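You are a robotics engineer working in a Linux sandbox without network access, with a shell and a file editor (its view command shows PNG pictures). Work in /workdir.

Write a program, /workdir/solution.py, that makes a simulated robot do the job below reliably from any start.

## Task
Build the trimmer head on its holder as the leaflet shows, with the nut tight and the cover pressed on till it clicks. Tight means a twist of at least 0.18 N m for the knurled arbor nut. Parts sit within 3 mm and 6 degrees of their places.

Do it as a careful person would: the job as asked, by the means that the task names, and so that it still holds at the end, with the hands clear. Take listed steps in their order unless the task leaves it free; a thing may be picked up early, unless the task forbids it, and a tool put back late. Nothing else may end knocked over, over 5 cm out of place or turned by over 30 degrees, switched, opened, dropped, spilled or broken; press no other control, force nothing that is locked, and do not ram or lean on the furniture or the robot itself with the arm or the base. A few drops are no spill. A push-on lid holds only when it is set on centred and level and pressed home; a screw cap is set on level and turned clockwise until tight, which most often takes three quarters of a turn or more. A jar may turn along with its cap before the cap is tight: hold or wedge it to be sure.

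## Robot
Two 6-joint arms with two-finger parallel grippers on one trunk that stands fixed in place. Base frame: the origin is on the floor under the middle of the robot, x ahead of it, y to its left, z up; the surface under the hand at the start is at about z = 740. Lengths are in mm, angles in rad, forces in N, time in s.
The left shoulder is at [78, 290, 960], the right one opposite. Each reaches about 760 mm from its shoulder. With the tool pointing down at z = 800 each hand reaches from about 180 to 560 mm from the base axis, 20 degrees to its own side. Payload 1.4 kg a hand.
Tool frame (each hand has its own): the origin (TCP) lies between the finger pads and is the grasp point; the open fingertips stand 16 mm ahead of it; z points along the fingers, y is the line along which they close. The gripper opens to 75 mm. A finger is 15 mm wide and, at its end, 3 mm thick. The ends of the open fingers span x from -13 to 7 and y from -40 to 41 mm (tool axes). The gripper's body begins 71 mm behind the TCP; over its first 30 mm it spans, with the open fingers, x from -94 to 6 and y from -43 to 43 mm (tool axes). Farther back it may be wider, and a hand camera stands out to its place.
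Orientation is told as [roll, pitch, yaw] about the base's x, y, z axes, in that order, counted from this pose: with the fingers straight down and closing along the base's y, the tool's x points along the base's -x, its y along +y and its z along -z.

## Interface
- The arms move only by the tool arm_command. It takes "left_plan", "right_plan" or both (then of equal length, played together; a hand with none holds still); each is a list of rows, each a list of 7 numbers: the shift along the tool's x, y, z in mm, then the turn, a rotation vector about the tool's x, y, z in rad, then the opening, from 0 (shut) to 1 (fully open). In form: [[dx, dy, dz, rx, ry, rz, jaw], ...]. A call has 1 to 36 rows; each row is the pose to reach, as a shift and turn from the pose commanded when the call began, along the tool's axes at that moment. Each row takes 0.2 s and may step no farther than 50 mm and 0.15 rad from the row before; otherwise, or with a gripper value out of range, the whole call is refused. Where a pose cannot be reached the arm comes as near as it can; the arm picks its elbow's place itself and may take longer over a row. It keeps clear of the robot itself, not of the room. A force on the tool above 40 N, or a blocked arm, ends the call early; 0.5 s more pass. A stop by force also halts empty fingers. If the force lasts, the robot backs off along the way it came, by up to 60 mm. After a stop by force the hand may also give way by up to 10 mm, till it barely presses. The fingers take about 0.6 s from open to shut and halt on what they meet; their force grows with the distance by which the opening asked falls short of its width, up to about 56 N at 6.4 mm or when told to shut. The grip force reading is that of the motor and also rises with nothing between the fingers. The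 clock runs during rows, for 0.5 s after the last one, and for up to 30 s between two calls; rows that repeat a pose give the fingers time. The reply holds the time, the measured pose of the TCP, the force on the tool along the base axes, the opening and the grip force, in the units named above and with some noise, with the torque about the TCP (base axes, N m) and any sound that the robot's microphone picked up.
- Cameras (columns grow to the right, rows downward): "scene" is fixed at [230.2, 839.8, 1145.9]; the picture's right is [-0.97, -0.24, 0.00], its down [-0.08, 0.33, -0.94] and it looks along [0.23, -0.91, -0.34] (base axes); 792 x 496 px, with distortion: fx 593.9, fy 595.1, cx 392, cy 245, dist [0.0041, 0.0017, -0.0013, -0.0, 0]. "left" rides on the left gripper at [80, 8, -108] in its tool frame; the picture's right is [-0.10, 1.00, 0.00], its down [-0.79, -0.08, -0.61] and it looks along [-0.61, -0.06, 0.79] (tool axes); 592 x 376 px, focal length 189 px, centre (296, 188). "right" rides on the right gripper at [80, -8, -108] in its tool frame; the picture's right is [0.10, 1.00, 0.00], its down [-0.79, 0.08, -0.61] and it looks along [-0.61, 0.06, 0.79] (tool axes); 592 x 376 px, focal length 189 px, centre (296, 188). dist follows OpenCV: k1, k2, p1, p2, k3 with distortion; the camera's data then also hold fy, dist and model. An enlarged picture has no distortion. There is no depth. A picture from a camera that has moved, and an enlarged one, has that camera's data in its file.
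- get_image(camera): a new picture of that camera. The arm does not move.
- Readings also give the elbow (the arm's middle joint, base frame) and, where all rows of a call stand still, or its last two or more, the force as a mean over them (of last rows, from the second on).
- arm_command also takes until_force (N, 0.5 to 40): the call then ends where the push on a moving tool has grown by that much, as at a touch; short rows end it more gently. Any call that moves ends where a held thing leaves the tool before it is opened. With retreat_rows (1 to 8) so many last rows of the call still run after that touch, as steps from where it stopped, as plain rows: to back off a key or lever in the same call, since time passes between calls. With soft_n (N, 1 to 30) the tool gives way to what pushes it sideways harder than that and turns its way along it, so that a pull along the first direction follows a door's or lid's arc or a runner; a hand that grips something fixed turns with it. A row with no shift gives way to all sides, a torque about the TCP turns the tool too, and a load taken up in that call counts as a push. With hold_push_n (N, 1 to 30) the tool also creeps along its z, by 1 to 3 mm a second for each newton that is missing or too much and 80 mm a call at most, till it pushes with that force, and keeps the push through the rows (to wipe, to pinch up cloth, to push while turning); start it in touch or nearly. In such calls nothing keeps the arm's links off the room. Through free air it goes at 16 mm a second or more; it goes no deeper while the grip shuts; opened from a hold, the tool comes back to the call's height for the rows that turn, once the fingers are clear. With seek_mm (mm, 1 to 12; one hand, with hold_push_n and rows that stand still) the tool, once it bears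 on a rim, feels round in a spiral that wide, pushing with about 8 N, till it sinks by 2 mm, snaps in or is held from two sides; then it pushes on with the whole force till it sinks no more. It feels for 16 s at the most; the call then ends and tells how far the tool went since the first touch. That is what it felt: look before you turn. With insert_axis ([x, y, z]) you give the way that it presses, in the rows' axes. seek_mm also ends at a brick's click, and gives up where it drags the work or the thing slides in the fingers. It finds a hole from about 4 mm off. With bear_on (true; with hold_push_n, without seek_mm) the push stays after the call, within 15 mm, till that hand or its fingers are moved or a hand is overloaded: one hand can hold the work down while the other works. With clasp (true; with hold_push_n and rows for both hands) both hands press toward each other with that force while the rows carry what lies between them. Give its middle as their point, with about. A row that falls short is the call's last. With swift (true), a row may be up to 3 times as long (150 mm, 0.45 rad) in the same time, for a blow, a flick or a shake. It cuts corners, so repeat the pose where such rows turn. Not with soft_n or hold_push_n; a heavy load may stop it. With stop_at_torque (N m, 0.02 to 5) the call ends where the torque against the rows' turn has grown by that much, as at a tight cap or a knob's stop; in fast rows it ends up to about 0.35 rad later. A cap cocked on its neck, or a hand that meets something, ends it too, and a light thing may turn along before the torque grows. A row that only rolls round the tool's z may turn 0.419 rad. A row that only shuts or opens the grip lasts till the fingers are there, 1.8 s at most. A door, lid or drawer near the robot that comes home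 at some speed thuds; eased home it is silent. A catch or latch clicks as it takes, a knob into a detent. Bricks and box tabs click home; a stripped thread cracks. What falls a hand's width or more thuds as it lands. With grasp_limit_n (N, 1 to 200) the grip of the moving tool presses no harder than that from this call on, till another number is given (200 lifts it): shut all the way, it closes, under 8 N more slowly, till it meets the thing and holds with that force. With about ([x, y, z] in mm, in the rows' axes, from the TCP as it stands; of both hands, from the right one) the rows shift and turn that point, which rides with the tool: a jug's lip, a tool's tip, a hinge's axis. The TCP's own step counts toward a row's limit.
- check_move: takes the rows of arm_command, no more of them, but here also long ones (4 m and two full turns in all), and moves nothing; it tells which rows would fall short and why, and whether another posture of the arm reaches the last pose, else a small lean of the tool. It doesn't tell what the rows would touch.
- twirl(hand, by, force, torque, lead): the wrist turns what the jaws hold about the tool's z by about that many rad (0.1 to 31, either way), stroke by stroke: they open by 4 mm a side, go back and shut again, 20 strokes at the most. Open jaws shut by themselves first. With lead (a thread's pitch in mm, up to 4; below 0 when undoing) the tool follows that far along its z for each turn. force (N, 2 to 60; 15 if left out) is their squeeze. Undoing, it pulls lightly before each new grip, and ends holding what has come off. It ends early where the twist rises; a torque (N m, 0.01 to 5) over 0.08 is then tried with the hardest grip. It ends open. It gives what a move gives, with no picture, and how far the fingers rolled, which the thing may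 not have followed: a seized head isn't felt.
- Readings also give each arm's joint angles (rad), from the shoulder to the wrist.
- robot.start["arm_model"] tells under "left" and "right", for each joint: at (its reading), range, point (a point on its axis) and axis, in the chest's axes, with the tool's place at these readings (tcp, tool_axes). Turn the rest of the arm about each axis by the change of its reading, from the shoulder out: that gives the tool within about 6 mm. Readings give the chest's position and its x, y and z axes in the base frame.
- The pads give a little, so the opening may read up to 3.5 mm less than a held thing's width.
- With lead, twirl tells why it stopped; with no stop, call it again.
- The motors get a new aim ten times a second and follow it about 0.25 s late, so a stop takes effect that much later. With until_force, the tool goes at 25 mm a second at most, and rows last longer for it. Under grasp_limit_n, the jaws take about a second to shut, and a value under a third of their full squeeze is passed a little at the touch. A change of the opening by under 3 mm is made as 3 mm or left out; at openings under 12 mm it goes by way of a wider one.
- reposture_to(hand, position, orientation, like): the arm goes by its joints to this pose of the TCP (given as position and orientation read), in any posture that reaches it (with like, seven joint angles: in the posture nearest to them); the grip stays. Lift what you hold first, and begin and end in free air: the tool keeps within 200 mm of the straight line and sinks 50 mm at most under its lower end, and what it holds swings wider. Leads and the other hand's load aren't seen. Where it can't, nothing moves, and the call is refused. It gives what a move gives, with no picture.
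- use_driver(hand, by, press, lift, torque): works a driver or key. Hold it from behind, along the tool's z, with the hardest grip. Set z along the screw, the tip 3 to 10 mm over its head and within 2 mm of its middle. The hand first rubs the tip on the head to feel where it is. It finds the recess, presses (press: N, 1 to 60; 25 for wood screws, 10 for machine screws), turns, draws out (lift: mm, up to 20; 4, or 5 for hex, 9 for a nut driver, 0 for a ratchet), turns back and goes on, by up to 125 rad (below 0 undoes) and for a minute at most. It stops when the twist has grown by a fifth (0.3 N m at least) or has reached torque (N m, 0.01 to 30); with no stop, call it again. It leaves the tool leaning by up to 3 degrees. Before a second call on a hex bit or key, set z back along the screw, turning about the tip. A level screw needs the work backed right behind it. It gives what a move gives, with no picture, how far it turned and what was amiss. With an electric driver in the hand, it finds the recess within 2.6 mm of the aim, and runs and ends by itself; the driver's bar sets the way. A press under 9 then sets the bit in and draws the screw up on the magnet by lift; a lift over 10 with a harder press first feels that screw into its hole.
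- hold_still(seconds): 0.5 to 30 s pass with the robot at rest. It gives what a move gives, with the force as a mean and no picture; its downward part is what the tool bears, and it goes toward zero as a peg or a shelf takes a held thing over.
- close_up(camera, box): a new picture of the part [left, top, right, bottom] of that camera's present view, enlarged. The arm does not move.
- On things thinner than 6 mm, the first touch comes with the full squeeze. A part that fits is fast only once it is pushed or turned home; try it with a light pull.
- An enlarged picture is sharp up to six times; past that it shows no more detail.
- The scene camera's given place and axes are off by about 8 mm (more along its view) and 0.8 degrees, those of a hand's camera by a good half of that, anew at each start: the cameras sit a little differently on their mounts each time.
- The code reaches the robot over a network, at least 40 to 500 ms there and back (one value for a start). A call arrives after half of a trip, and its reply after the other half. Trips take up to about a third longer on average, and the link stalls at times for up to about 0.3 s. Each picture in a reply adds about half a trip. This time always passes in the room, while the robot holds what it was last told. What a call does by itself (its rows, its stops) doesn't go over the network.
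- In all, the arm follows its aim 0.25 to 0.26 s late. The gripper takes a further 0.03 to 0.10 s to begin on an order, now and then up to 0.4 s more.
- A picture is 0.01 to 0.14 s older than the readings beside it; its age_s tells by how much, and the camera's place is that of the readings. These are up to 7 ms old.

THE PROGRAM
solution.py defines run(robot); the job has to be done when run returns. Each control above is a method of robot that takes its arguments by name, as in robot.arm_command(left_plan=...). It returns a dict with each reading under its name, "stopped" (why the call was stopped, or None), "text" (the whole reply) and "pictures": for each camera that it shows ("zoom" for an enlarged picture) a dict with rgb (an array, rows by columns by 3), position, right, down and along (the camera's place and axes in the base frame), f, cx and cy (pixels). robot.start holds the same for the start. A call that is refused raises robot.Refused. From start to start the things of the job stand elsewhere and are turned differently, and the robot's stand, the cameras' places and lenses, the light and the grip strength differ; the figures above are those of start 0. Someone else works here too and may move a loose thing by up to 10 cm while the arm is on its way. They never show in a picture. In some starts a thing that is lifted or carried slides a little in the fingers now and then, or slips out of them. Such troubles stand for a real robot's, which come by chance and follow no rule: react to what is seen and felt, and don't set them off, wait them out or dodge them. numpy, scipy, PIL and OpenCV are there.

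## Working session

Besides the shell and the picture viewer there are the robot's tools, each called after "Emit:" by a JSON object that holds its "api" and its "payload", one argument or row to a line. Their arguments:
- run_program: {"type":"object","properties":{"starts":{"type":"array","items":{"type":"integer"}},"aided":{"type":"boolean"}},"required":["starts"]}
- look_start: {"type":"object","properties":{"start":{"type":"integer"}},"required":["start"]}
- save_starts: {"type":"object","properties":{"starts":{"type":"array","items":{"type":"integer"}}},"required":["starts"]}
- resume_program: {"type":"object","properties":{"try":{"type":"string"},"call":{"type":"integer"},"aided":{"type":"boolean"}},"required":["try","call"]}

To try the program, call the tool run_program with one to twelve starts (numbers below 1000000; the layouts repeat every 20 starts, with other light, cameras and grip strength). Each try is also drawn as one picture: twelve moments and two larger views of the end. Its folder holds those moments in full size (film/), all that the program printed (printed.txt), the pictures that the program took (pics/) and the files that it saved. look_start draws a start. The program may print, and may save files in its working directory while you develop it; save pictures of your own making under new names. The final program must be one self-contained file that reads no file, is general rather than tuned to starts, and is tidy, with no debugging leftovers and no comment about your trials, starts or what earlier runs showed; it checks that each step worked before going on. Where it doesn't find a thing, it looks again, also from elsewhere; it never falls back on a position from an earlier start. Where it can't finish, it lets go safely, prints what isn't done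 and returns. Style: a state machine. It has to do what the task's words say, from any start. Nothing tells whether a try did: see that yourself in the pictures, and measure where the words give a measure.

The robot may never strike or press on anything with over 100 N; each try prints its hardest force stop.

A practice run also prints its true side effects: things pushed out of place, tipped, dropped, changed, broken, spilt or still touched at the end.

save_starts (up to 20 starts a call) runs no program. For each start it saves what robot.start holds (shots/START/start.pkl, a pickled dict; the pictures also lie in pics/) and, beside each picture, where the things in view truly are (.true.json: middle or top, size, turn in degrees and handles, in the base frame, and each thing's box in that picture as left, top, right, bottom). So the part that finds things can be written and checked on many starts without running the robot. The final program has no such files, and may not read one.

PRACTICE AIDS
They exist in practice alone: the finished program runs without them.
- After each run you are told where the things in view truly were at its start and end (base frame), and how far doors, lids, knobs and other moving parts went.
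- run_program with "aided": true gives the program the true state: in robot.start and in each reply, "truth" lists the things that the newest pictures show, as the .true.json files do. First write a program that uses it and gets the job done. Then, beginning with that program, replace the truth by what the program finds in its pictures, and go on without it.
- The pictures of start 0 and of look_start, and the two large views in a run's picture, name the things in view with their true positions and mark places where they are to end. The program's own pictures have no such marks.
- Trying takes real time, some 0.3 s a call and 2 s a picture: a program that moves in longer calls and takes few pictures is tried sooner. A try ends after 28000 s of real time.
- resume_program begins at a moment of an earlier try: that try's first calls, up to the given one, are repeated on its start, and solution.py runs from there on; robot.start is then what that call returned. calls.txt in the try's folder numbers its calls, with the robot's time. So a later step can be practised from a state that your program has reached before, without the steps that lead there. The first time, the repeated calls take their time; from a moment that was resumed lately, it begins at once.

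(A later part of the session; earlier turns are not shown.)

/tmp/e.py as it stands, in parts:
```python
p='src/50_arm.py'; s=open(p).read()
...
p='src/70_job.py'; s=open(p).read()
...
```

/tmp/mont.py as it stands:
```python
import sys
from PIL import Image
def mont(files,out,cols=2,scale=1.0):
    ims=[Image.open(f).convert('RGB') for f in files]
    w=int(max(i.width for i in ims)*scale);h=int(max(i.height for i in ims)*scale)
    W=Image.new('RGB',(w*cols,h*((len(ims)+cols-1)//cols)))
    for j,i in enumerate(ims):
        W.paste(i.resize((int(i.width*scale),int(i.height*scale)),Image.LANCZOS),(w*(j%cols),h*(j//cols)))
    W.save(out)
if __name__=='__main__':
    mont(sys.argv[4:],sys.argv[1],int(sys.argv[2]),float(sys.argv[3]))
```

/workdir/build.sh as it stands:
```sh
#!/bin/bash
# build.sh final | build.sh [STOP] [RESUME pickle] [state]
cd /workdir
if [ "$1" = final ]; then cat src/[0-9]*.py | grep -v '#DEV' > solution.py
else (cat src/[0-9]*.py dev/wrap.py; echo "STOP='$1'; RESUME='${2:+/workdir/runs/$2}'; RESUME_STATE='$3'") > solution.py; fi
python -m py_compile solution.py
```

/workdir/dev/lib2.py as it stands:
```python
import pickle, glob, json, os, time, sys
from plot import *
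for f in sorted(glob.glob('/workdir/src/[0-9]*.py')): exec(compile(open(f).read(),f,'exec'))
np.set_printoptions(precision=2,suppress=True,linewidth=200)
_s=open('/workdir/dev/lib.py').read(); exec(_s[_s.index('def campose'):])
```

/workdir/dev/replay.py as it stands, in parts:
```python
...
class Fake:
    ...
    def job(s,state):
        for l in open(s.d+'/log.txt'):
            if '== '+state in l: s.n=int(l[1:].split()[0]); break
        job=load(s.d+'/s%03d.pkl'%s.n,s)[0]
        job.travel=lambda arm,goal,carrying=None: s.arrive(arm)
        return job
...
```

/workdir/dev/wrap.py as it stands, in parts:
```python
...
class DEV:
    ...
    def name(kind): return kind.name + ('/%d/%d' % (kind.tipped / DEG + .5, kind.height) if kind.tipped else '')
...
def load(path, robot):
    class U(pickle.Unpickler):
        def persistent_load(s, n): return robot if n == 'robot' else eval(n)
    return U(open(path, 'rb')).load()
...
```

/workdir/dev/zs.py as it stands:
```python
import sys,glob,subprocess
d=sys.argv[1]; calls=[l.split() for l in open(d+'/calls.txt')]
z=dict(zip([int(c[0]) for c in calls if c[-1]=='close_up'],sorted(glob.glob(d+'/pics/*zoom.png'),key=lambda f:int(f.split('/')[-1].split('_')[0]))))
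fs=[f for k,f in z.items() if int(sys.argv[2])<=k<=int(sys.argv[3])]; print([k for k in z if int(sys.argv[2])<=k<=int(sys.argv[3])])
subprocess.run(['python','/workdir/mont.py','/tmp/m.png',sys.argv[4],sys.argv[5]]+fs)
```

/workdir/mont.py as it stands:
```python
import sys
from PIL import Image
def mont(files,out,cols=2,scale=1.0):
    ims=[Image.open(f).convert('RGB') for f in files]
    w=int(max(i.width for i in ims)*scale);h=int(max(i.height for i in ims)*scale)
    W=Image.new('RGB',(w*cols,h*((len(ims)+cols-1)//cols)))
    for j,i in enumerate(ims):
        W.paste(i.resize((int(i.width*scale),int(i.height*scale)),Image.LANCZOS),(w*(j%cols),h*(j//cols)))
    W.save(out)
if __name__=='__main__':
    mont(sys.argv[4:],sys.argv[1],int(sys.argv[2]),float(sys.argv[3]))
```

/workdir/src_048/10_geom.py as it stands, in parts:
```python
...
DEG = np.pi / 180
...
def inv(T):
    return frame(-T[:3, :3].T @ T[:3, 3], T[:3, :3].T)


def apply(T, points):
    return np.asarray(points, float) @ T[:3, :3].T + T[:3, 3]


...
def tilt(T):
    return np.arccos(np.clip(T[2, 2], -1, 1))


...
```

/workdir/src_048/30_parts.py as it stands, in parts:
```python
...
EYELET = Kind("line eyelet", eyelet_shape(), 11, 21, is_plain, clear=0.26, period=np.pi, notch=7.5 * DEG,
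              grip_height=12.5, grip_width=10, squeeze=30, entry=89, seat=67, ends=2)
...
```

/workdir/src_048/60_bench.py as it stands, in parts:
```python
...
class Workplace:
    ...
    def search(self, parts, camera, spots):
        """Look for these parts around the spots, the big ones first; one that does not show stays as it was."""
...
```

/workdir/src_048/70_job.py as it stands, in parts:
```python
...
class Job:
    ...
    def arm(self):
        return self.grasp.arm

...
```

```bash
cd /workdir; d=runs/049_start28008; ls $d $d/film | head -40; grep -n -i "block\|stop" $d/calls.txt | head; grep -n reposture $d/calls.txt; tail -3 runs/049_start27007/calls.txt; ls runs/049_start27007/pics | tail -4
```

```text
runs/049_start28008:
calls.txt
film
film.png
pics
printed.txt
solution.py

runs/049_start28008/film:
00_0s.png
01_54s.png
02_108s.png
03_160s.png
04_227s.png
05_318s.png
06_499s.png
07_697s.png
08_867s.png
09_1014s.png
10_1251s.png
11_1436s.png
1:1 1.2 s reposture_to
2:2 2.5 s reposture_to
25:25 67.4 s reposture_to
35:35 81.9 s reposture_to
107:107 210.8 s reposture_to
149:149 280.7 s reposture_to
437:437 975.0 s reposture_to
523:523 1097.4 s reposture_to
663:663 1343.7 s reposture_to
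673:673 1361.0 s reposture_to
725:725 1435.6 s reposture_to
579 1209.9 s close_up
580 1215.0 s arm_command
581 1216.0 s reposture_to
635_zoom.json
635_zoom.png
636_zoom.json
636_zoom.png
```

View /workdir/runs/049_start28008/film.png

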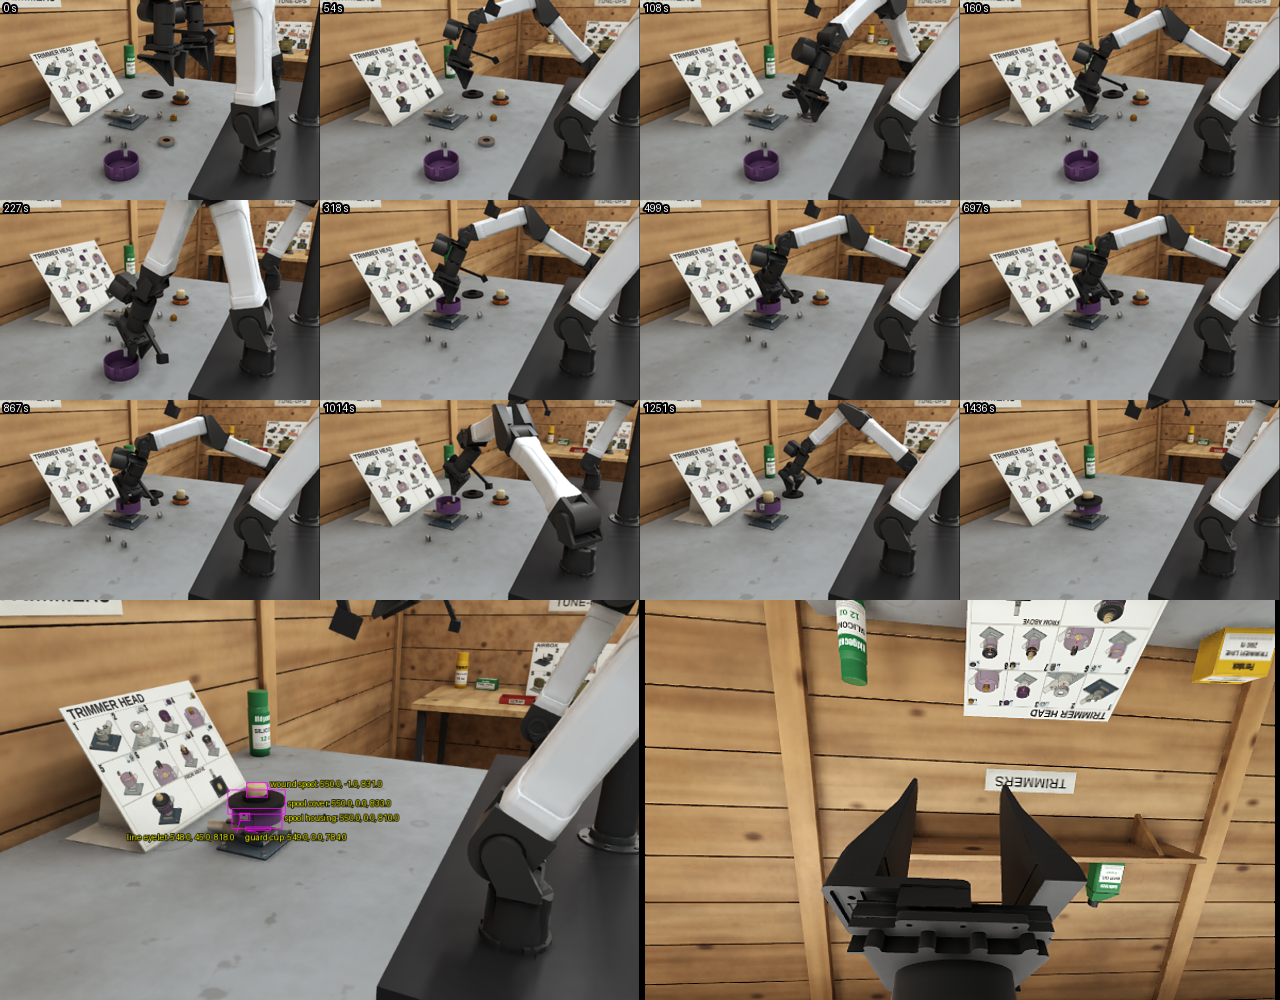

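```bash
cd /workdir && d=runs/049_start28008; sed -n '618,675p' $d/calls.txt | awk '{printf "%s:%s:%s ", $1,$2,substr($4,1,3)}'; echo; python dev/zs.py $d 626 668 6 0.36
```

```text
618:1259.0:clo 619:1259.2:clo 620:1261.5:arm 621:1264.8:arm 622:1266.0:arm 623:1266.1:clo 624:1266.3:clo 625:1268.8:arm 626:1270.4:arm 627:1274.2:arm 628:1278.0:arm 629:1278.2:clo 630:1278.3:clo 631:1282.4:arm 632:1282.5:clo 633:1282.7:clo 634:1285.7:arm 635:1291.3:arm 636:1293.0:arm 637:1294.4:arm 638:1295.7:arm 639:1301.3:arm 640:1301.4:clo 641:1301.6:clo 642:1307.5:arm 643:1308.9:arm 644:1310.1:arm 645:1310.2:clo 646:1310.4:clo 647:1316.2:arm 648:1317.9:arm 649:1319.1:arm 650:1319.4:clo 651:1319.6:clo 652:1325.8:arm 653:1327.7:arm 654:1328.9:arm 655:1329.0:clo 656:1329.2:clo 657:1335.6:arm 658:1337.7:arm 659:1338.9:arm 660:1339.0:clo 661:1339.2:clo 662:1342.8:arm 663:1343.7:rep 664:1343.8:clo 665:1343.9:clo 666:1345.4:arm 667:1348.6:arm 668:1351.2:arm 669:1352.8:arm 670:1354.3:arm 671:1355.7:arm 672:1360.1:arm 673:1361.0:rep 674:1365.3:arm 675:1366.8:arm 
[629, 630, 632, 633, 640, 641, 645, 646, 650, 651, 655, 656, 660, 661, 664, 665]
```

View /tmp/m.png

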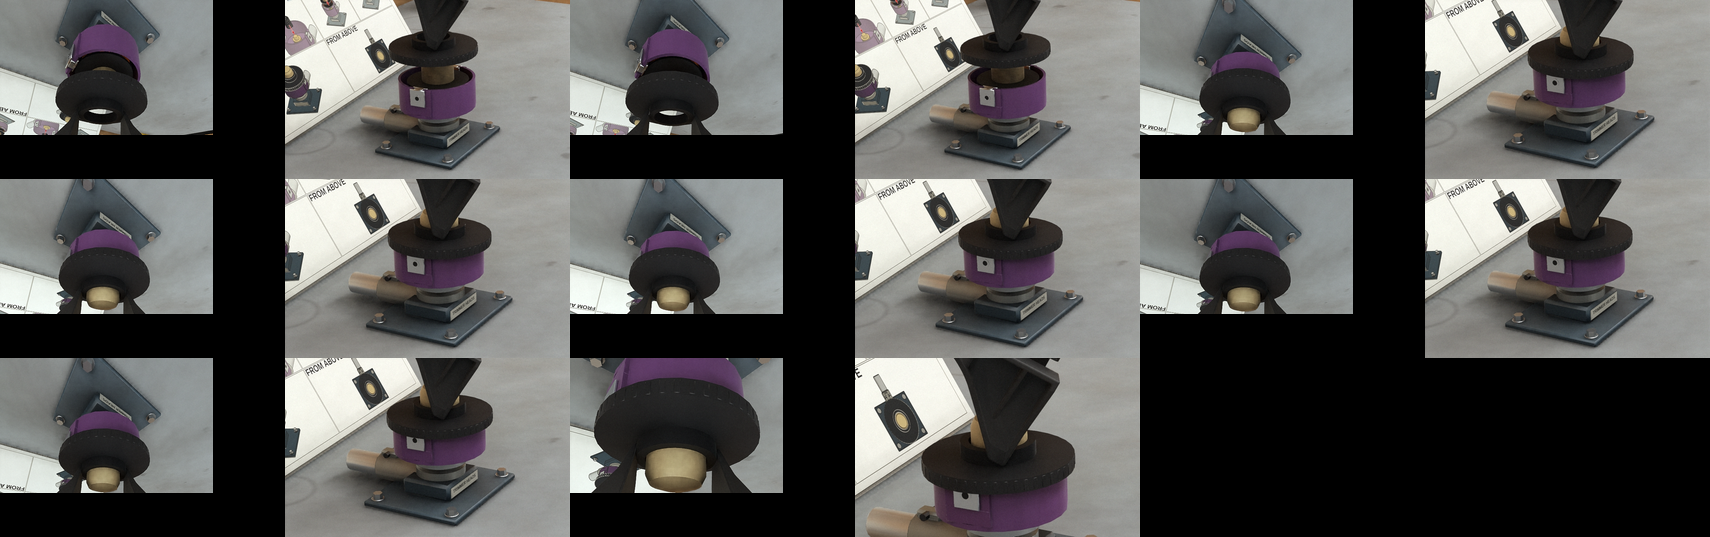

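```bash
cd /workdir && cp solution.py /workdir/dev/final_049.py; d=runs/049_start28008; sed -n '150,437p' $d/calls.txt | awk '{printf "%s", substr($4,1,1)}'; echo; for s in 27007 30010; do d=runs/049_start$s; ls $d/pics/*zoom.png | sort -V | tail -2; done > /tmp/l.txt; python mont.py /tmp/m.png 2 0.8 $(cat /tmp/l.txt); ./build.sh
```

```text
aacccaccaaaaaaccaaacccaaaaaaaacccaacccacccaaacccaacccacccaacccaaaaaacccaacccacccaaaaacccaacccaaaaaaacccacccaaaacccaaacccaaaaaaaaaaaaaaaaaaaaaaaaaaaaaaaaaaaaaaaaaaacccaaaaaaaaaaaaaaaaaaaaaaaaaaaaaaaaaaacccaaaaaaaaaaaaaaaaaaaaaaacccaaaaaaaaaaacccaaaaaaaaaaaaaaaaaaaaaaaaaaaaaaaaaaaaaaacccar
```

View /tmp/m.png

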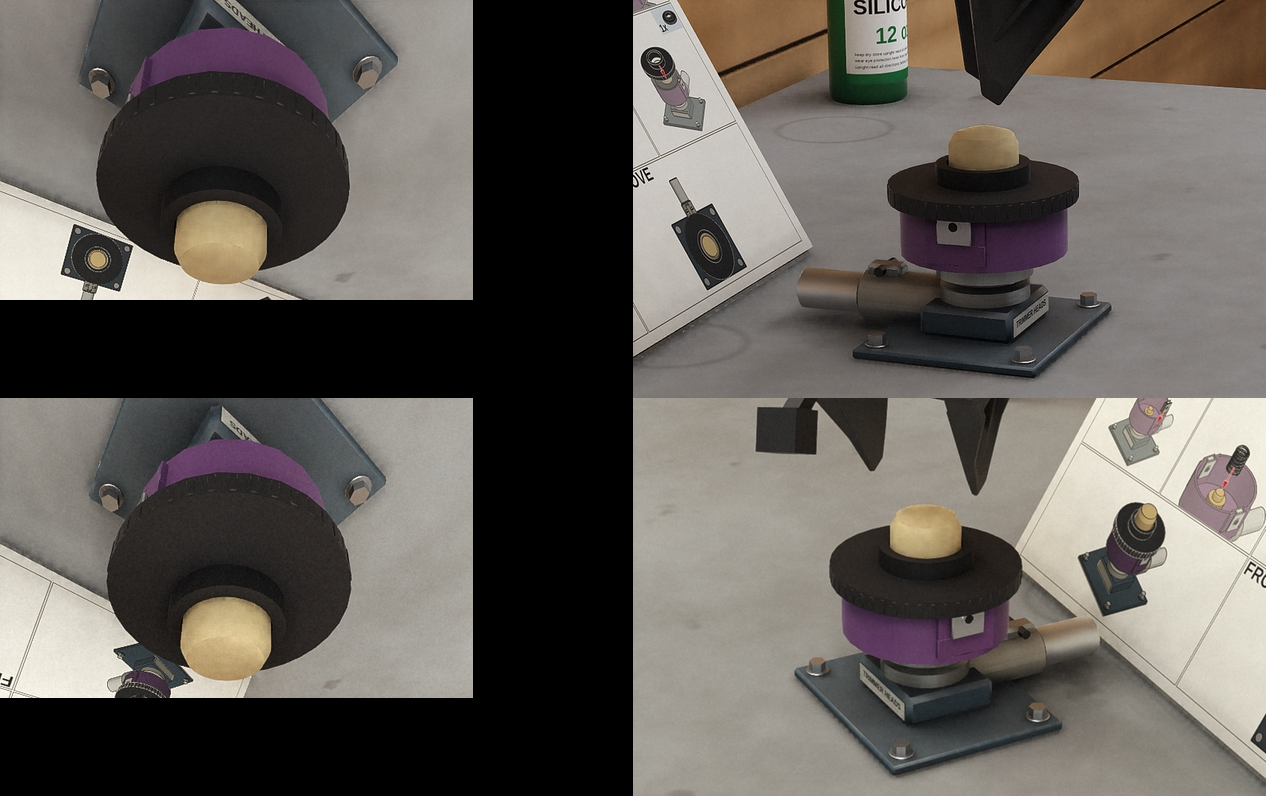

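Emit:
{"api": "run_program", "payload": {
  "starts": [28008,31011,6012,27007]
}}

```text
start 28008: the program ran to its end; ended at 1136 s after 576 calls; force stops 0; side effects: none; picture: runs/050_start28008/film.png
truly, at the start (base frame, mm): guard cup middle [347.0, 98.0, 746.0], turned -118.0 degrees; spool housing middle [401.0, 288.0, 759.0], turned -73.0 degrees; line eyelet middle [463.0, 179.0, 751.0], turned -112.0 degrees; line eyelet middle [531.0, 168.0, 751.0], turned -112.0 degrees; spool spring middle [454.0, -80.0, 752.0], turned -59.0 degrees; wound spool middle [438.0, -281.0, 771.0], turned -110.0 degrees; knurled arbor nut middle [394.0, -84.0, 751.0], turned -99.0 degrees; spool cover middle [602.0, -321.0, 750.0], turned -120.0 degrees
truly, at the end (base frame, mm): guard cup middle [549.0, 0.0, 784.0], turned -140.0 degrees; spool housing middle [550.0, 0.0, 810.0], turned -90.0 degrees; line eyelet middle [550.0, -46.0, 818.0], turned -90.0 degrees; line eyelet middle [550.0, 44.0, 818.0], turned -90.0 degrees; spool spring middle [550.0, 0.0, 823.0], turned -61.0 degrees; wound spool middle [550.0, -1.0, 831.0], turned -70.0 degrees; knurled arbor nut middle [550.0, 0.0, 806.0], turned -69.0 degrees; spool cover middle [550.0, 0.0, 833.0], turned -82.0 degrees
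the trimmer head is built

start 31011: the program ran to its end; ended at 1164 s after 659 calls; force stops 0; side effects: none; picture: runs/050_start31011/film.png
truly, at the start (base frame, mm): guard cup middle [372.0, 78.0, 746.0], turned -73.0 degrees; spool housing middle [441.0, 199.0, 759.0], turned -42.0 degrees; line eyelet middle [457.0, 96.0, 751.0], turned -101.0 degrees; line eyelet middle [560.0, 163.0, 751.0], turned -76.0 degrees; spool spring middle [598.0, -172.0, 752.0], turned -117.0 degrees; wound spool middle [441.0, -261.0, 771.0], turned -65.0 degrees; knurled arbor nut middle [342.0, -50.0, 751.0], turned -108.0 degrees; spool cover middle [704.0, -285.0, 750.0], turned -102.0 degrees
truly, at the end (base frame, mm): guard cup middle [550.0, 0.0, 784.0], turned -122.0 degrees; spool housing middle [550.0, 0.0, 810.0], turned -88.0 degrees; line eyelet middle [549.0, 45.0, 818.0], turned -88.0 degrees; line eyelet middle [552.0, -45.0, 818.0], turned -88.0 degrees; spool spring middle [549.0, 0.0, 823.0], turned -92.0 degrees; wound spool middle [550.0, 0.0, 831.0], turned -40.0 degrees; knurled arbor nut middle [550.0, 0.0, 806.0], turned -134.0 degrees; spool cover middle [550.0, 0.0, 833.0], turned -72.0 degrees
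setback: the guard cup is gone from under the hand
the trimmer head is built

start 6012: the program ran to its end; ended at 1234 s after 659 calls; force stops 0; side effects: none; picture: runs/050_start6012/film.png
truly, at the start (base frame, mm): guard cup middle [423.0, 150.0, 746.0], turned -117.0 degrees; spool housing middle [472.0, 309.0, 759.0], turned -85.0 degrees; line eyelet middle [493.0, 161.0, 751.0], turned -75.0 degrees; line eyelet middle [570.0, 178.0, 751.0], turned -58.0 degrees; spool spring middle [607.0, -111.0, 752.0], turned -66.0 degrees; wound spool middle [438.0, -234.0, 771.0], turned -115.0 degrees; knurled arbor nut middle [459.0, -115.0, 751.0], turned -76.0 degrees; spool cover middle [688.0, -281.0, 750.0], turned -126.0 degrees
truly, at the end (base frame, mm): guard cup middle [550.0, 0.0, 784.0], turned -159.0 degrees; spool housing middle [550.0, 0.0, 810.0], turned -90.0 degrees; line eyelet middle [550.0, 44.0, 818.0], turned -90.0 degrees; spool spring middle [549.0, 0.0, 823.0], turned -83.0 degrees; wound spool middle [549.0, -1.0, 831.0], turned -93.0 degrees; knurled arbor nut middle [550.0, 0.0, 806.0], turned -93.0 degrees; spool cover middle [550.0, 0.0, 833.0], turned -97.0 degrees
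setback: stopped in row 1 (right hand): the held thing left the tool; the commanded pose is now the measured one
the trimmer head is built

start 27007: the program ran to its end; ended at 1264 s after 616 calls; force stops 0; side effects: none; picture: runs/050_start27007/film.png
truly, at the start (base frame, mm): guard cup middle [473.0, 126.0, 746.0], turned -117.0 degrees; spool housing middle [584.0, 273.0, 759.0], turned -100.0 degrees; line eyelet middle [512.0, 194.0, 751.0], turned -65.0 degrees; line eyelet middle [596.0, 139.0, 751.0], turned -58.0 degrees; spool spring middle [495.0, -137.0, 752.0], turned -113.0 degrees; wound spool middle [428.0, -227.0, 771.0], turned -93.0 degrees; knurled arbor nut middle [413.0, -108.0, 751.0], turned -122.0 degrees; spool cover middle [601.0, -324.0, 750.0], turned -76.0 degrees
truly, at the end (base frame, mm): guard cup middle [549.0, 0.0, 784.0], turned -135.0 degrees; spool housing middle [550.0, 0.0, 810.0], turned -88.0 degrees; line eyelet middle [549.0, 45.0, 818.0], turned -88.0 degrees; spool spring middle [550.0, 0.0, 823.0], turned -84.0 degrees; wound spool middle [550.0, 0.0, 831.0], turned -70.0 degrees; knurled arbor nut middle [550.0, 0.0, 806.0], turned -100.0 degrees; spool cover middle [550.0, 0.0, 833.0], turned -45.0 degrees
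setback: the spool spring is not home
the trimmer head is built
```

```bash
cd /workdir && cp dev/final_049.py solution.py; python dev/summ.py 050 | cut -c1-600; d=runs/050_start27007;  grep -v "guess\|cpu\|candidates\|wind " $d/log.txt | cut -c1-170 | sed -n '/== carry:spring/,/== find:spool/p' | head -90
```

```text
start6012 cal(70) cup(90)w@38.0 hous(80)@51.0 nut(499)ww@55.3 eyel(63)w@67.2 eyel(88)wL@67.0 spri(78)@71.0 spoo(190)Rww@59.7 cove(69)ppp@82.0
    wind [-7.9 -7.4 -4.4] [1.1 3.3 2.1] tq [0.04, 0.27, 0.37, 0.17, 0.51]
     [531 1043s] SETBACK stopped in row 1 (right hand): the held thing left the tool; the commanded pose is now the measured one
start27007 cal(70) cup(59)@38.0 hous(70)w@51.1 nut(471)ww@55.0 eyel(91)@67.3 eyel(69)w@67.2 spri(280)w@70.7TwLwLwLw@71.4 spoo(67)@59.7 cove(80)wwppp@82.0
    wind [-0.7 -2.4 -3.9] [6.5 4.4 2.9] tq [0.14, 0.37, 0.37]
     [429 898s] SETBACK the spool spring is not home
start28008 cal(69) cup(69)w@37.9 hous(73)@51.0 nut(520)ww@55.2 eyel(96)wLw@67.1 eyel(65)w@67.2 spri(86)@70.9 spoo(57)w@59.6 cove(94)wwppp@82.0
    wind [-10.5  -1.1  -6. ] [2.5 3.1 5.8] tq [0.05, 0.07, 0.13, 0.39, 0.32]
start31011 cal(67) cup(132)Rw@38.0 hous(74)w@51.2 nut(449)w@55.0 eyel(82)p@67.2 eyel(78)@67.1 spri(83)ww@70.9 spoo(61)w@59.7 cove(132)pppp@82.0
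    wind [-3.4 -0.6 -4.5] [4.2 4.6 3. ] tq [0.22, 0.38, 0.28, 0.17, 0.41]
     [49 83s] SETBACK the guard cup is gone from under the hand
[405 854s] == carry:spring
[411 863s]   v072 0/1 l:hold 52,hous 42,spri 42 | l:hous 45,spri 31 | s:hold 51,hous 53,spri 45
[411 863s] watch h 109.8 [-0.46 -4.25] tilt 1.2 [ 0.5  -0.47  1.2 ]
[411 863s] == align:spring
[415 875s]    settle 2 h 5.4 [-0.16  0.24] [ 1.15 -4.36  1.55 -1.1   1.59 -1.04]
[418 875s]   v073 0/1 l:hold 53,hous 40,spri 31 | l:hous 42,spri 29 | s:hold 51,hous 50,spri 36
[418 875s]   v074 0/12 l:hold 53,hous 40,spri 30 | l:hous 42,spri 30 | s:hold 51,hous 50,spri 36
[418 875s] watch h 82.8 [ 0.56 -0.86] tilt 0.3 [ 1.  -0.2 -0.2]
[418 875s]    settle 0 h 4.8 [-0.49 -0.24] [ 1.15 -4.36  1.55 -1.1   1.59 -1.04]
[418 875s] == insert:spring
[419 882s] sunk h 78.6 0.3 [-0.41  0.08  0.66]
[420 888s] wiggled h 76.0 2.9 [-2.1   1.7   1.52]
[421 890s] lower h 69.8 2.2 [-0.06 -0.02  1.22]
[424 890s]   v075 0/1 l:hold 52,hous 40,spri 29 | l:hous 45,spri 28 | s:hold 51,hous 50,spri 36
[424 890s]   v076 0/12 l:hold 52,hous 41,spri 30 | l:hous 45,spri 29 | s:hold 51,hous 50,spri 37
[424 890s] watch h 70.4 [-0.96  0.87] tilt 0.6 [-0.06 -0.02  1.22]
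[424 890s] == press:spring
[424 890s] == release:spring
[429 898s]   v077 0/1 l:hold 53,hous 41,spri 43 | l:hous 42,spri 32 | s:hold 51,hous 53,spri 39
[429 898s] watch h 70.7 [-1.9   1.65] tilt 0.8 [-0.27  0.55 -1.65]
[429 898s] == check:spring
[429 898s] SETBACK the spool spring is not home
[429 898s] == retake:spring
[434 902s]   v078 0/1 l:hold 46,hous 44,spri 41 | l:hous 40,spri 32 | s:hold 52,hous 54,spri 39
[434 902s]   v079 0/12 l:hold 46,hous 44,spri 40 | l:hous 40,spri 32 | s:hold 52,hous 54,spri 39
[434 902s] watch h 70.8 [-2.06  1.59] tilt 0.8 [ 4.13 -2.39 -0.18]
[434 902s] == take:spring
[438 922s]    settle 3 h 0.8 [ 0.51 -0.68] [-0.61 -5.    2.43 -1.59  0.63 -1.1 ]
[438 922s] grip error [ 0.7 -0.8  0.8 -0.1 -0.1  0.2] [-1.5  0.6  0.1]
[440 925s] gap 21.6 [-2.    1.13 -0.19]
[443 926s]   v080 0/1 l:spri 27 | s:spri 35
[443 926s]   v081 0/12 l:spri 29 | s:spri 36
[443 926s] in hand [-0.2  4.  -0.2  1.7  0.8  0.7] 21.6
[443 926s] == carry:spring
[449 933s]   v082 0/1 l:hold 49,hous 42,spri 42 | l:hous 45,spri 34 | s:hold 52,hous 53,spri 32
[449 933s]   v083 0/2 l:hold 49,hous 42,spri 42 | l:hous 45,spri 33 | s:hold 52,hous 53,spri 32
[449 933s] watch h 105.2 [ 0.79 -2.33] tilt 0.6 [-0.3   0.42  1.02]
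[449 933s] == align:spring
[453 948s]    settle 3 h 6.2 [-0.18  0.6 ] [-0.55 -4.4  -1.61 -3.53  0.55 -1.08]
[456 948s]   v084 0/1 l:hold 50,hous 41,spri 37 | l:hous 45,spri 29 | s:hold 51,hous 49,spri 30
[456 948s]   v085 0/12 l:hold 50,hous 41,spri 36 | l:hous 45,spri 29 | s:hold 51,hous 49,spri 31
[456 948s] watch h 83.5 [ 1.42 -0.01] tilt 0.7 [ 0.8 -0.3  0.4]
[459 965s]    settle 3 h 6.4 [-0.2  -0.08] [-0.38 -4.36 -1.46 -4.43 -0.01 -2.4 ]
[462 965s]   v086 0/1 l:hold 50,hous 41,spri 38 | l:hous 45,spri 30 | s:hold 50,hous 50,spri 32
[462 965s]   v087 0/12 l:hold 51,hous 41,spri 38 | l:hous 45,spri 30 | s:hold 50,hous 50,spri 32
[462 965s] watch h 84.7 [ 1.79 -0.47] tilt 0.1 [ 0.2 -0.4 -0.8]
[462 965s]    settle 0 h 6.7 [0.32 0.38] [-0.38 -4.36 -1.46 -4.43 -0.01 -2.4 ]
[462 965s] == insert:spring
[463 972s] sunk h 77.6 0.7 [-2.57  1.34  1.56]
[464 978s] wiggled h 77.2 3.0 [ 1.76 -0.42  3.36]
[467 978s]   v088 0/1 l:hold 48,hous 41,spri 37 | l:hous 42,spri 28 | s:hold 51,hous 50,spri 35
[467 978s]   v089 0/12 l:hold 49,hous 41,spri 37 | l:hous 42,spri 28 | s:hold 51,hous 50,spri 35
[467 978s] watch h 77.8 [1.52 2.64] tilt 1.1 [ 1.76 -0.42  3.36]
[467 978s] == lift_off:spring
[471 985s]   v090 0/1 l:hold 50,hous 41,spri 40 | l:hous 43,spri 27 | s:hold 51,hous 50,spri 32
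[471 985s]   v091 0/12 l:hold 50,hous 41,spri 40 | l:hous 43,spri 27 | s:hold 51,hous 50,spri 32
[471 985s] watch h 81.9 [-0.74  4.11] tilt 1.6 [-0.46  0.41 -1.58]
[471 985s] == align:spring
[475 1001s]    settle 2 h 5.8 [-0.05  0.33] [-0.74 -3.01 -2.28 -2.55  0.53 -1.21]
[478 1001s]   v092 0/1 l:hold 52,hous 41,spri 37 | l:hous 46,spri 29 | s:hold 50,hous 50,spri 32
[478 1001s]   v093 0/12 l:hold 52,hous 41,spri 36 | l:hous 46,spri 29 | s:hold 50,hous 50,spri 33
[478 1001s] watch h 84.1 [ 1.05 -1.19] tilt 0.2 [-0.6  0.7  0.1]
[478 1001s]    settle 0 h 6.1 [-0.3  -0.42] [-0.74 -3.01 -2.28 -2.55  0.53 -1.21]
[478 1001s] == insert:spring
[479 1008s] sunk h 77.2 1.0 [-2.26  1.14  0.39]
[480 1014s] wiggled h 77.1 1.6 [-0.07 -0.12  1.61]
[483 1014s]   v094 0/1 l:hold 50,hous 42,spri 35 | l:hous 44,spri 28 | s:hold 51,hous 49,spri 34
[483 1014s]   v095 0/12 l:hold 50,hous 42,spri 35 | l:hous 44,spri 27 | s:hold 51,hous 49,spri 34
[483 1014s] watch h 77.7 [2.26 0.79] tilt 0.9 [-0.07 -0.12  1.61]
[483 1014s] == lift_off:spring
[487 1020s]   v096 0/1 l:hold 50,hous 41,spri 36 | l:hous 44,spri 28 | s:hold 50,hous 50,spri 36
[487 1020s]   v097 0/12 l:hold 50,hous 41,spri 35 | l:hous 44,spri 29 | s:hold 50,hous 50,spri 36
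[487 1020s] watch h 83.1 [2.47 0.69] tilt 1.3 [ 1.63 -1.15 -1.53]
[487 1020s] == align:spring
[490 1035s]    settle 2 h 6.0 [0.43 0.53] [ 0.34 -3.79 -0.08 -3.35  1.46 -0.85]
[493 1035s]   v098 0/1 l:hold 51,hous 41,spri 36 | l:hous 45,spri 30 | s:hold 51,hous 49,spri 31
[493 1035s]   v099 0/12 l:hold 52,hous 41,spri 36 | l:hous 45,spri 30 | s:hold 51,hous 49,spri 31
[493 1035s] watch h 84.3 [ 1.53 -0.91] tilt 0.2 [ 0.8 -0.3  0.8]
[493 1035s]    settle 0 h 6.3 [ 0.14 -0.11] [ 0.34 -3.79 -0.08 -3.35  1.46 -0.85]
[493 1035s] == insert:spring
[494 1042s] sunk h 77.1 0.4 [-2.28  1.86  1.44]
[495 1048s] wiggled h 70.5 4.0 [-2.5   1.46  0.06]
[498 1048s]   v100 0/1 l:hold 51,hous 43,spri 33 | l:hous 43,spri 25 | s:hold 51,hous 50,spri 32
[498 1048s]   v101 0/12 l:hold 51,hous 43,spri 32 | l:hous 44,spri 25 | s:hold 51,hous 50,spri 32
[498 1048s] watch h 71.3 [-2.55  2.55] tilt 2.7 [-2.5   1.46  0.06]
[498 1048s] == lift_off:spring
[502 1055s]   v102 0/1 l:hold 51,hous 40,spri 38 | l:hous 41,spri 28 | s:hold 51,hous 50,spri 33
[502 1055s]   v103 0/12 l:hold 51,hous 40,spri 38 | l:hous 42,spri 27 | s:hold 51,hous 50,spri 33
[502 1055s] watch h 85.3 [-3.77  3.41] tilt 2.7 [-0.06  0.15 -1.33]
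[502 1055s] == align:spring
```

```bash
cd /workdir && for s in 27007 30010; do d=runs/049_start$s; ls $d/pics/*zoom.png | sort -V | tail -24 | head -4; done > /tmp/l.txt; python mont.py /tmp/m.png 4 0.5 $(cat /tmp/l.txt)
```

```text
(no output)
```

View /tmp/m.png

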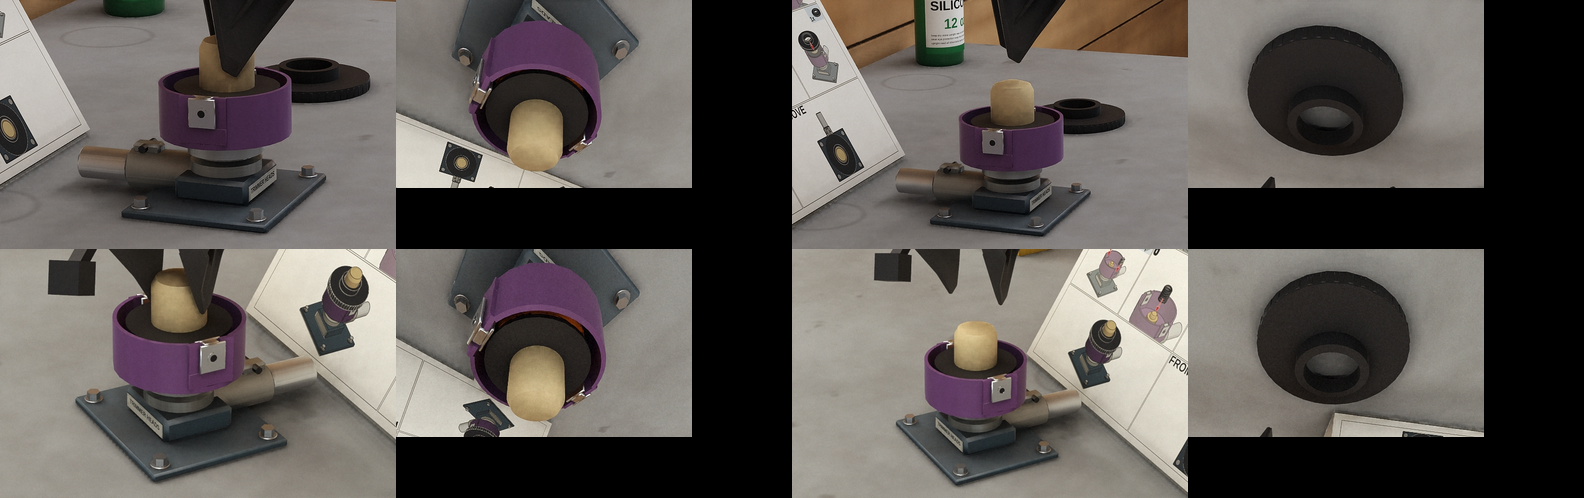

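```bash
cd /workdir && d=runs/050_start27007; python mont.py /tmp/m.png 1 0.95 $d/v077.jpg $d/v079.jpg $d/v087.jpg; cat > dev/t79.py <<'E'
exec(open('/workdir/dev/replay.py').read())
exec(open('/workdir/dev/topple.py').read())
for d in sorted(glob.glob('/workdir/runs/050_*')+glob.glob('/workdir/runs/048_*')):
    f=Fake(d); job=f.job('check:spring'); w=job.world; H=w.holder.pose
    print(d[-8:],job.arm.side,H[:3,3],'tilt %.2f'%(tilt(H)/DEG),[(p.kind.name[-6:],apply(inv(H),p.place).round(1).tolist()) for p in w.parts[:6] if p.kind is not EYELET])
E
python dev/t79.py; grep -h -B1 "== check:spring" runs/03[3478]_*/log.txt | grep watch | sed 's/.*h [0-9.]* \[//; s/\].*//' | awk '{printf "%.1f ", sqrt($1*$1+$2*$2)}'
```

```text
0.3 0.6 0.9 0.8 0.7 0.2 0.4 0.4 1.5 0.6 0.9 0.7 0.6 1.5 1.1 0.4 0.6 0.6 0.6 0.3 0.7 1.0 0.9 0.5 1.1 2.1 0.4 0.3 0.8 1.4 0.7 0.3 0.5 0.4 0.9 0.5 1.6 0.4 0.7 0.6 1.4 1.3 0.6 0.2 0.9 0.4 0.7 0.9 Traceback (most recent call last):
  File "/workdir/dev/t79.py", line 5, in <module>
    print(d[-8:],job.arm.side,H[:3,3],'tilt %.2f'%(tilt(H)/DEG),[(p.kind.name[-6:],apply(inv(H),p.place).round(1).tolist()) for p in w.parts[:6] if p.kind is not EYELET])
                 ^^^^^^^
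  File "/workdir/src/70_job.py", line 63, in arm
    return self.grasp.arm
           ^^^^^^^^^^^^^^
AttributeError: 'NoneType' object has no attribute 'arm'
```

View /tmp/m.png

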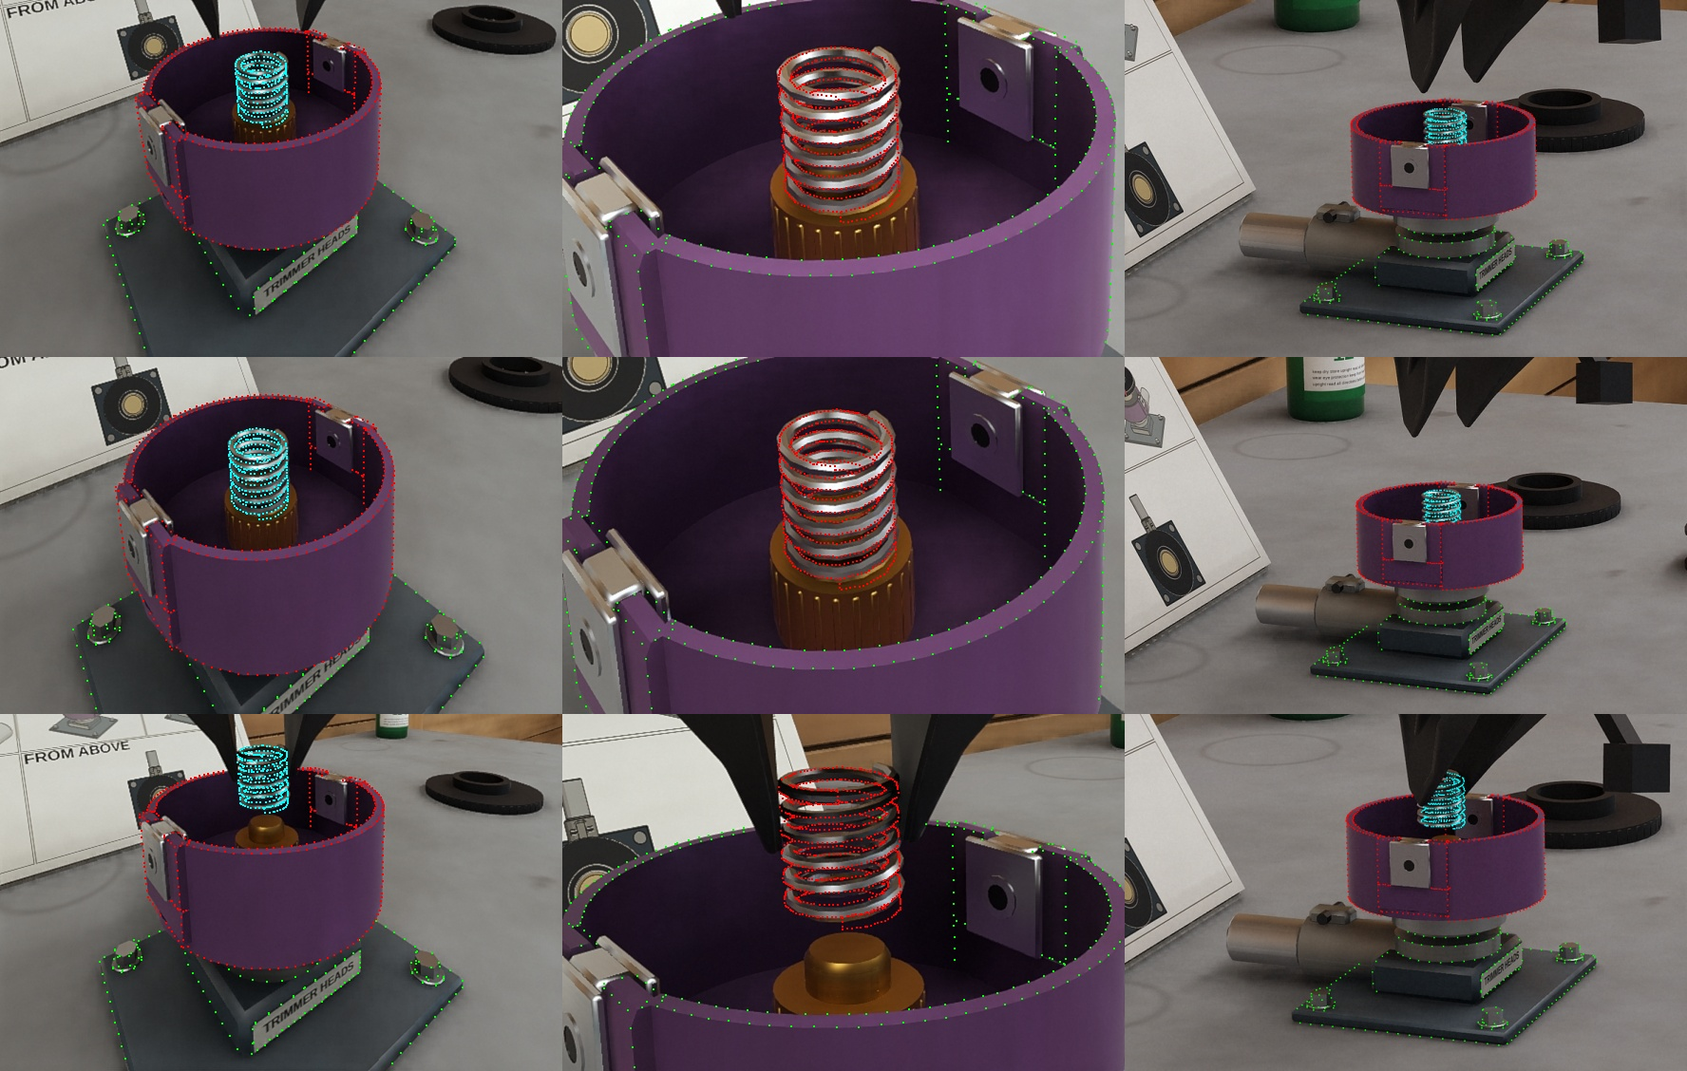

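```bash
cd /workdir && d=runs/050_start27007; sed -n '/== approach:spring/,/== carry:spring/p' $d/log.txt | sed '/== carry/q' | grep -v cpu | cut -c1-150; grep "guess spool spring" $d/log.txt | head -6 | cut -c1-120; grep "cpu" $d/log.txt | sed 's/.*(.spring.,//; s/).*//' | uniq | head -30 | tr '\n' ' '; echo; for d in runs/050_start{28008,31011,6012} ; do grep "cpu" $d/log.txt | sed 's/.*(.spring.,//; s/).*//' | uniq | awk '$3+0<745' | tail -1; done
```

```text
[390 830s] == approach:spring
[390 830s] plan spool spring left [  2.1 -54.   37.    0.    0.  -30. ]
[393 836s]     guess spool spring yaw 42 support 0.27 evidence 129.7 tint 1.00 [ 503.19 -139.64  739.56]
[393 836s]     guess spool spring yaw 113 support 0.31 evidence 150.3 tint 1.00 [ 503.06 -140.37  739.61]
[393 836s]     guess spool spring yaw -117 support 0.31 evidence 148.4 tint 1.00 [ 501.3  -137.4   739.49]
[393 836s]     guess spool spring yaw -164 support 0.25 evidence 97.5 tint 1.00 [ 506.75 -143.84  739.52]
[393 836s]     guess spool spring yaw 157 support 0.24 evidence 103.7 tint 1.00 [ 505.76 -143.64  739.58]
[393 836s]     guess spool spring yaw -47 support 0.22 evidence 88.2 tint 1.00 [ 506.3  -143.32  739.52]
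[393 836s]   v067 confirmed spool spring 150 l:spri 30
[395 836s]   v068 0/1 l:spri 28 | s:spri 35,f 45,f 38
[395 836s] plan spool spring left [  0.6 -60.   40.    0.    0.  -30. ]
[398 840s]   v069 0/2 l:spri 27 | s:spri 35,f 37,f 9
[398 840s] == take:spring
[400 849s]    settle 1 h -0.4 [ 1.33 -0.08] [-0.05 -5.1   1.92 -1.46  0.67 -1.09]
[400 849s] grip error [ 1.2  0.  -0.4 -0.1 -0.2  0.1] [-1.   0.3  0.4]
[402 853s] gap 21.6 [ 2.5  -2.18 -0.13]
[405 854s]   v070 0/1 l:spri 28 | s:spri 37
[405 854s]   v071 0/12 l:spri 29 | s:spri 36
[405 854s] in hand [-0.3  1.6 -2.1 -0.7  0.1  0.4] 21.6
[405 854s] == carry:spring
[11 3s]     guess spool spring yaw -114 support 0.39 evidence 86.1 tint 1.00 [ 503.61 -138.89  740.01]
[11 3s]     guess spool spring yaw -151 support 0.39 evidence 72.0 tint 1.00 [ 502.78 -136.93  740.02]
[11 3s]     guess spool spring yaw 32 support 0.32 evidence 65.9 tint 1.00 [ 501.18 -131.75  740.  ]
[11 3s]     guess spool spring yaw 68 support 0.35 evidence 72.4 tint 1.00 [ 501.43 -132.16  740.  ]
[11 3s]     guess spool spring yaw -47 support 0.38 evidence 77.2 tint 1.00 [ 502.08 -134.42  740.  ]
[11 3s]     guess spool spring yaw 112 support 0.35 evidence 68.0 tint 1.00 [ 501.92 -133.9   740.  ]
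 [556.0, -3.6, 809.7], 151 
```

```bash
cd /workdir && cat > dev/t80.py <<'E'
import glob,re,json,numpy as np
true={}
for s in range(20):
    for f in glob.glob('/workdir/shots/%d/pics/*scene.true.json'%s):
        j=json.load(open(f)); j=j if isinstance(j,list) else j.get('things',j)
        for t in j:
            if 'spring' in str(t.get('name','')): true[s]=[v for k,v in t.items() if 'turn' in k][0]
print(true)
W=lambda a:(a+180)%360-180
R=[]
for d in sorted(glob.glob('/workdir/runs/0[345]*_*')):
    try: L=open(d+'/log.txt').read().split('\n')
    except: continue
    s=int(d.split('start')[1])%20; g=[]; last={}
    if s not in true or 'KNOCK' in ''.join(L): continue
    for l in L:
        m=re.search(r'guess spool spring yaw (\S+) support (\S+) evidence (\S+)',l)
        if m: g.append((W(float(m[1])-true[s]),float(m[2]),float(m[3])))
        elif 'confirmed' in l and ':spri' in l:
            last['s' if 's:spri' in l else 'h']=g; g=[]
            if 'h' in last: break
        else: g=[]
    if len(last)==2 and last['s'] and last['h']: R.append((d[-14:],last))
print(len(R))
for n,l in R:
    bs=max(l['s'],key=lambda x:x[2]); h=sorted(l['h'],key=lambda x:-x[2])
    if abs(bs[0])>25 or abs(h[0][0])>25 or h[1][2]>0.92*h[0][2]: print(n,'scene',bs[0],'hand',[(x[0],x[2]) for x in h[:4]])
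E
python dev/t80.py
```

```text
Traceback (most recent call last):
  File "/workdir/dev/t80.py", line 7, in <module>
    if 'spring' in str(t.get('name','')): true[s]=[v for k,v in t.items() if 'turn' in k][0]
                                                  ~~~~~~~~~~~~~~~~~~~~~~~~~~~~~~~~~~~~~~~^^^
IndexError: list index out of range
```

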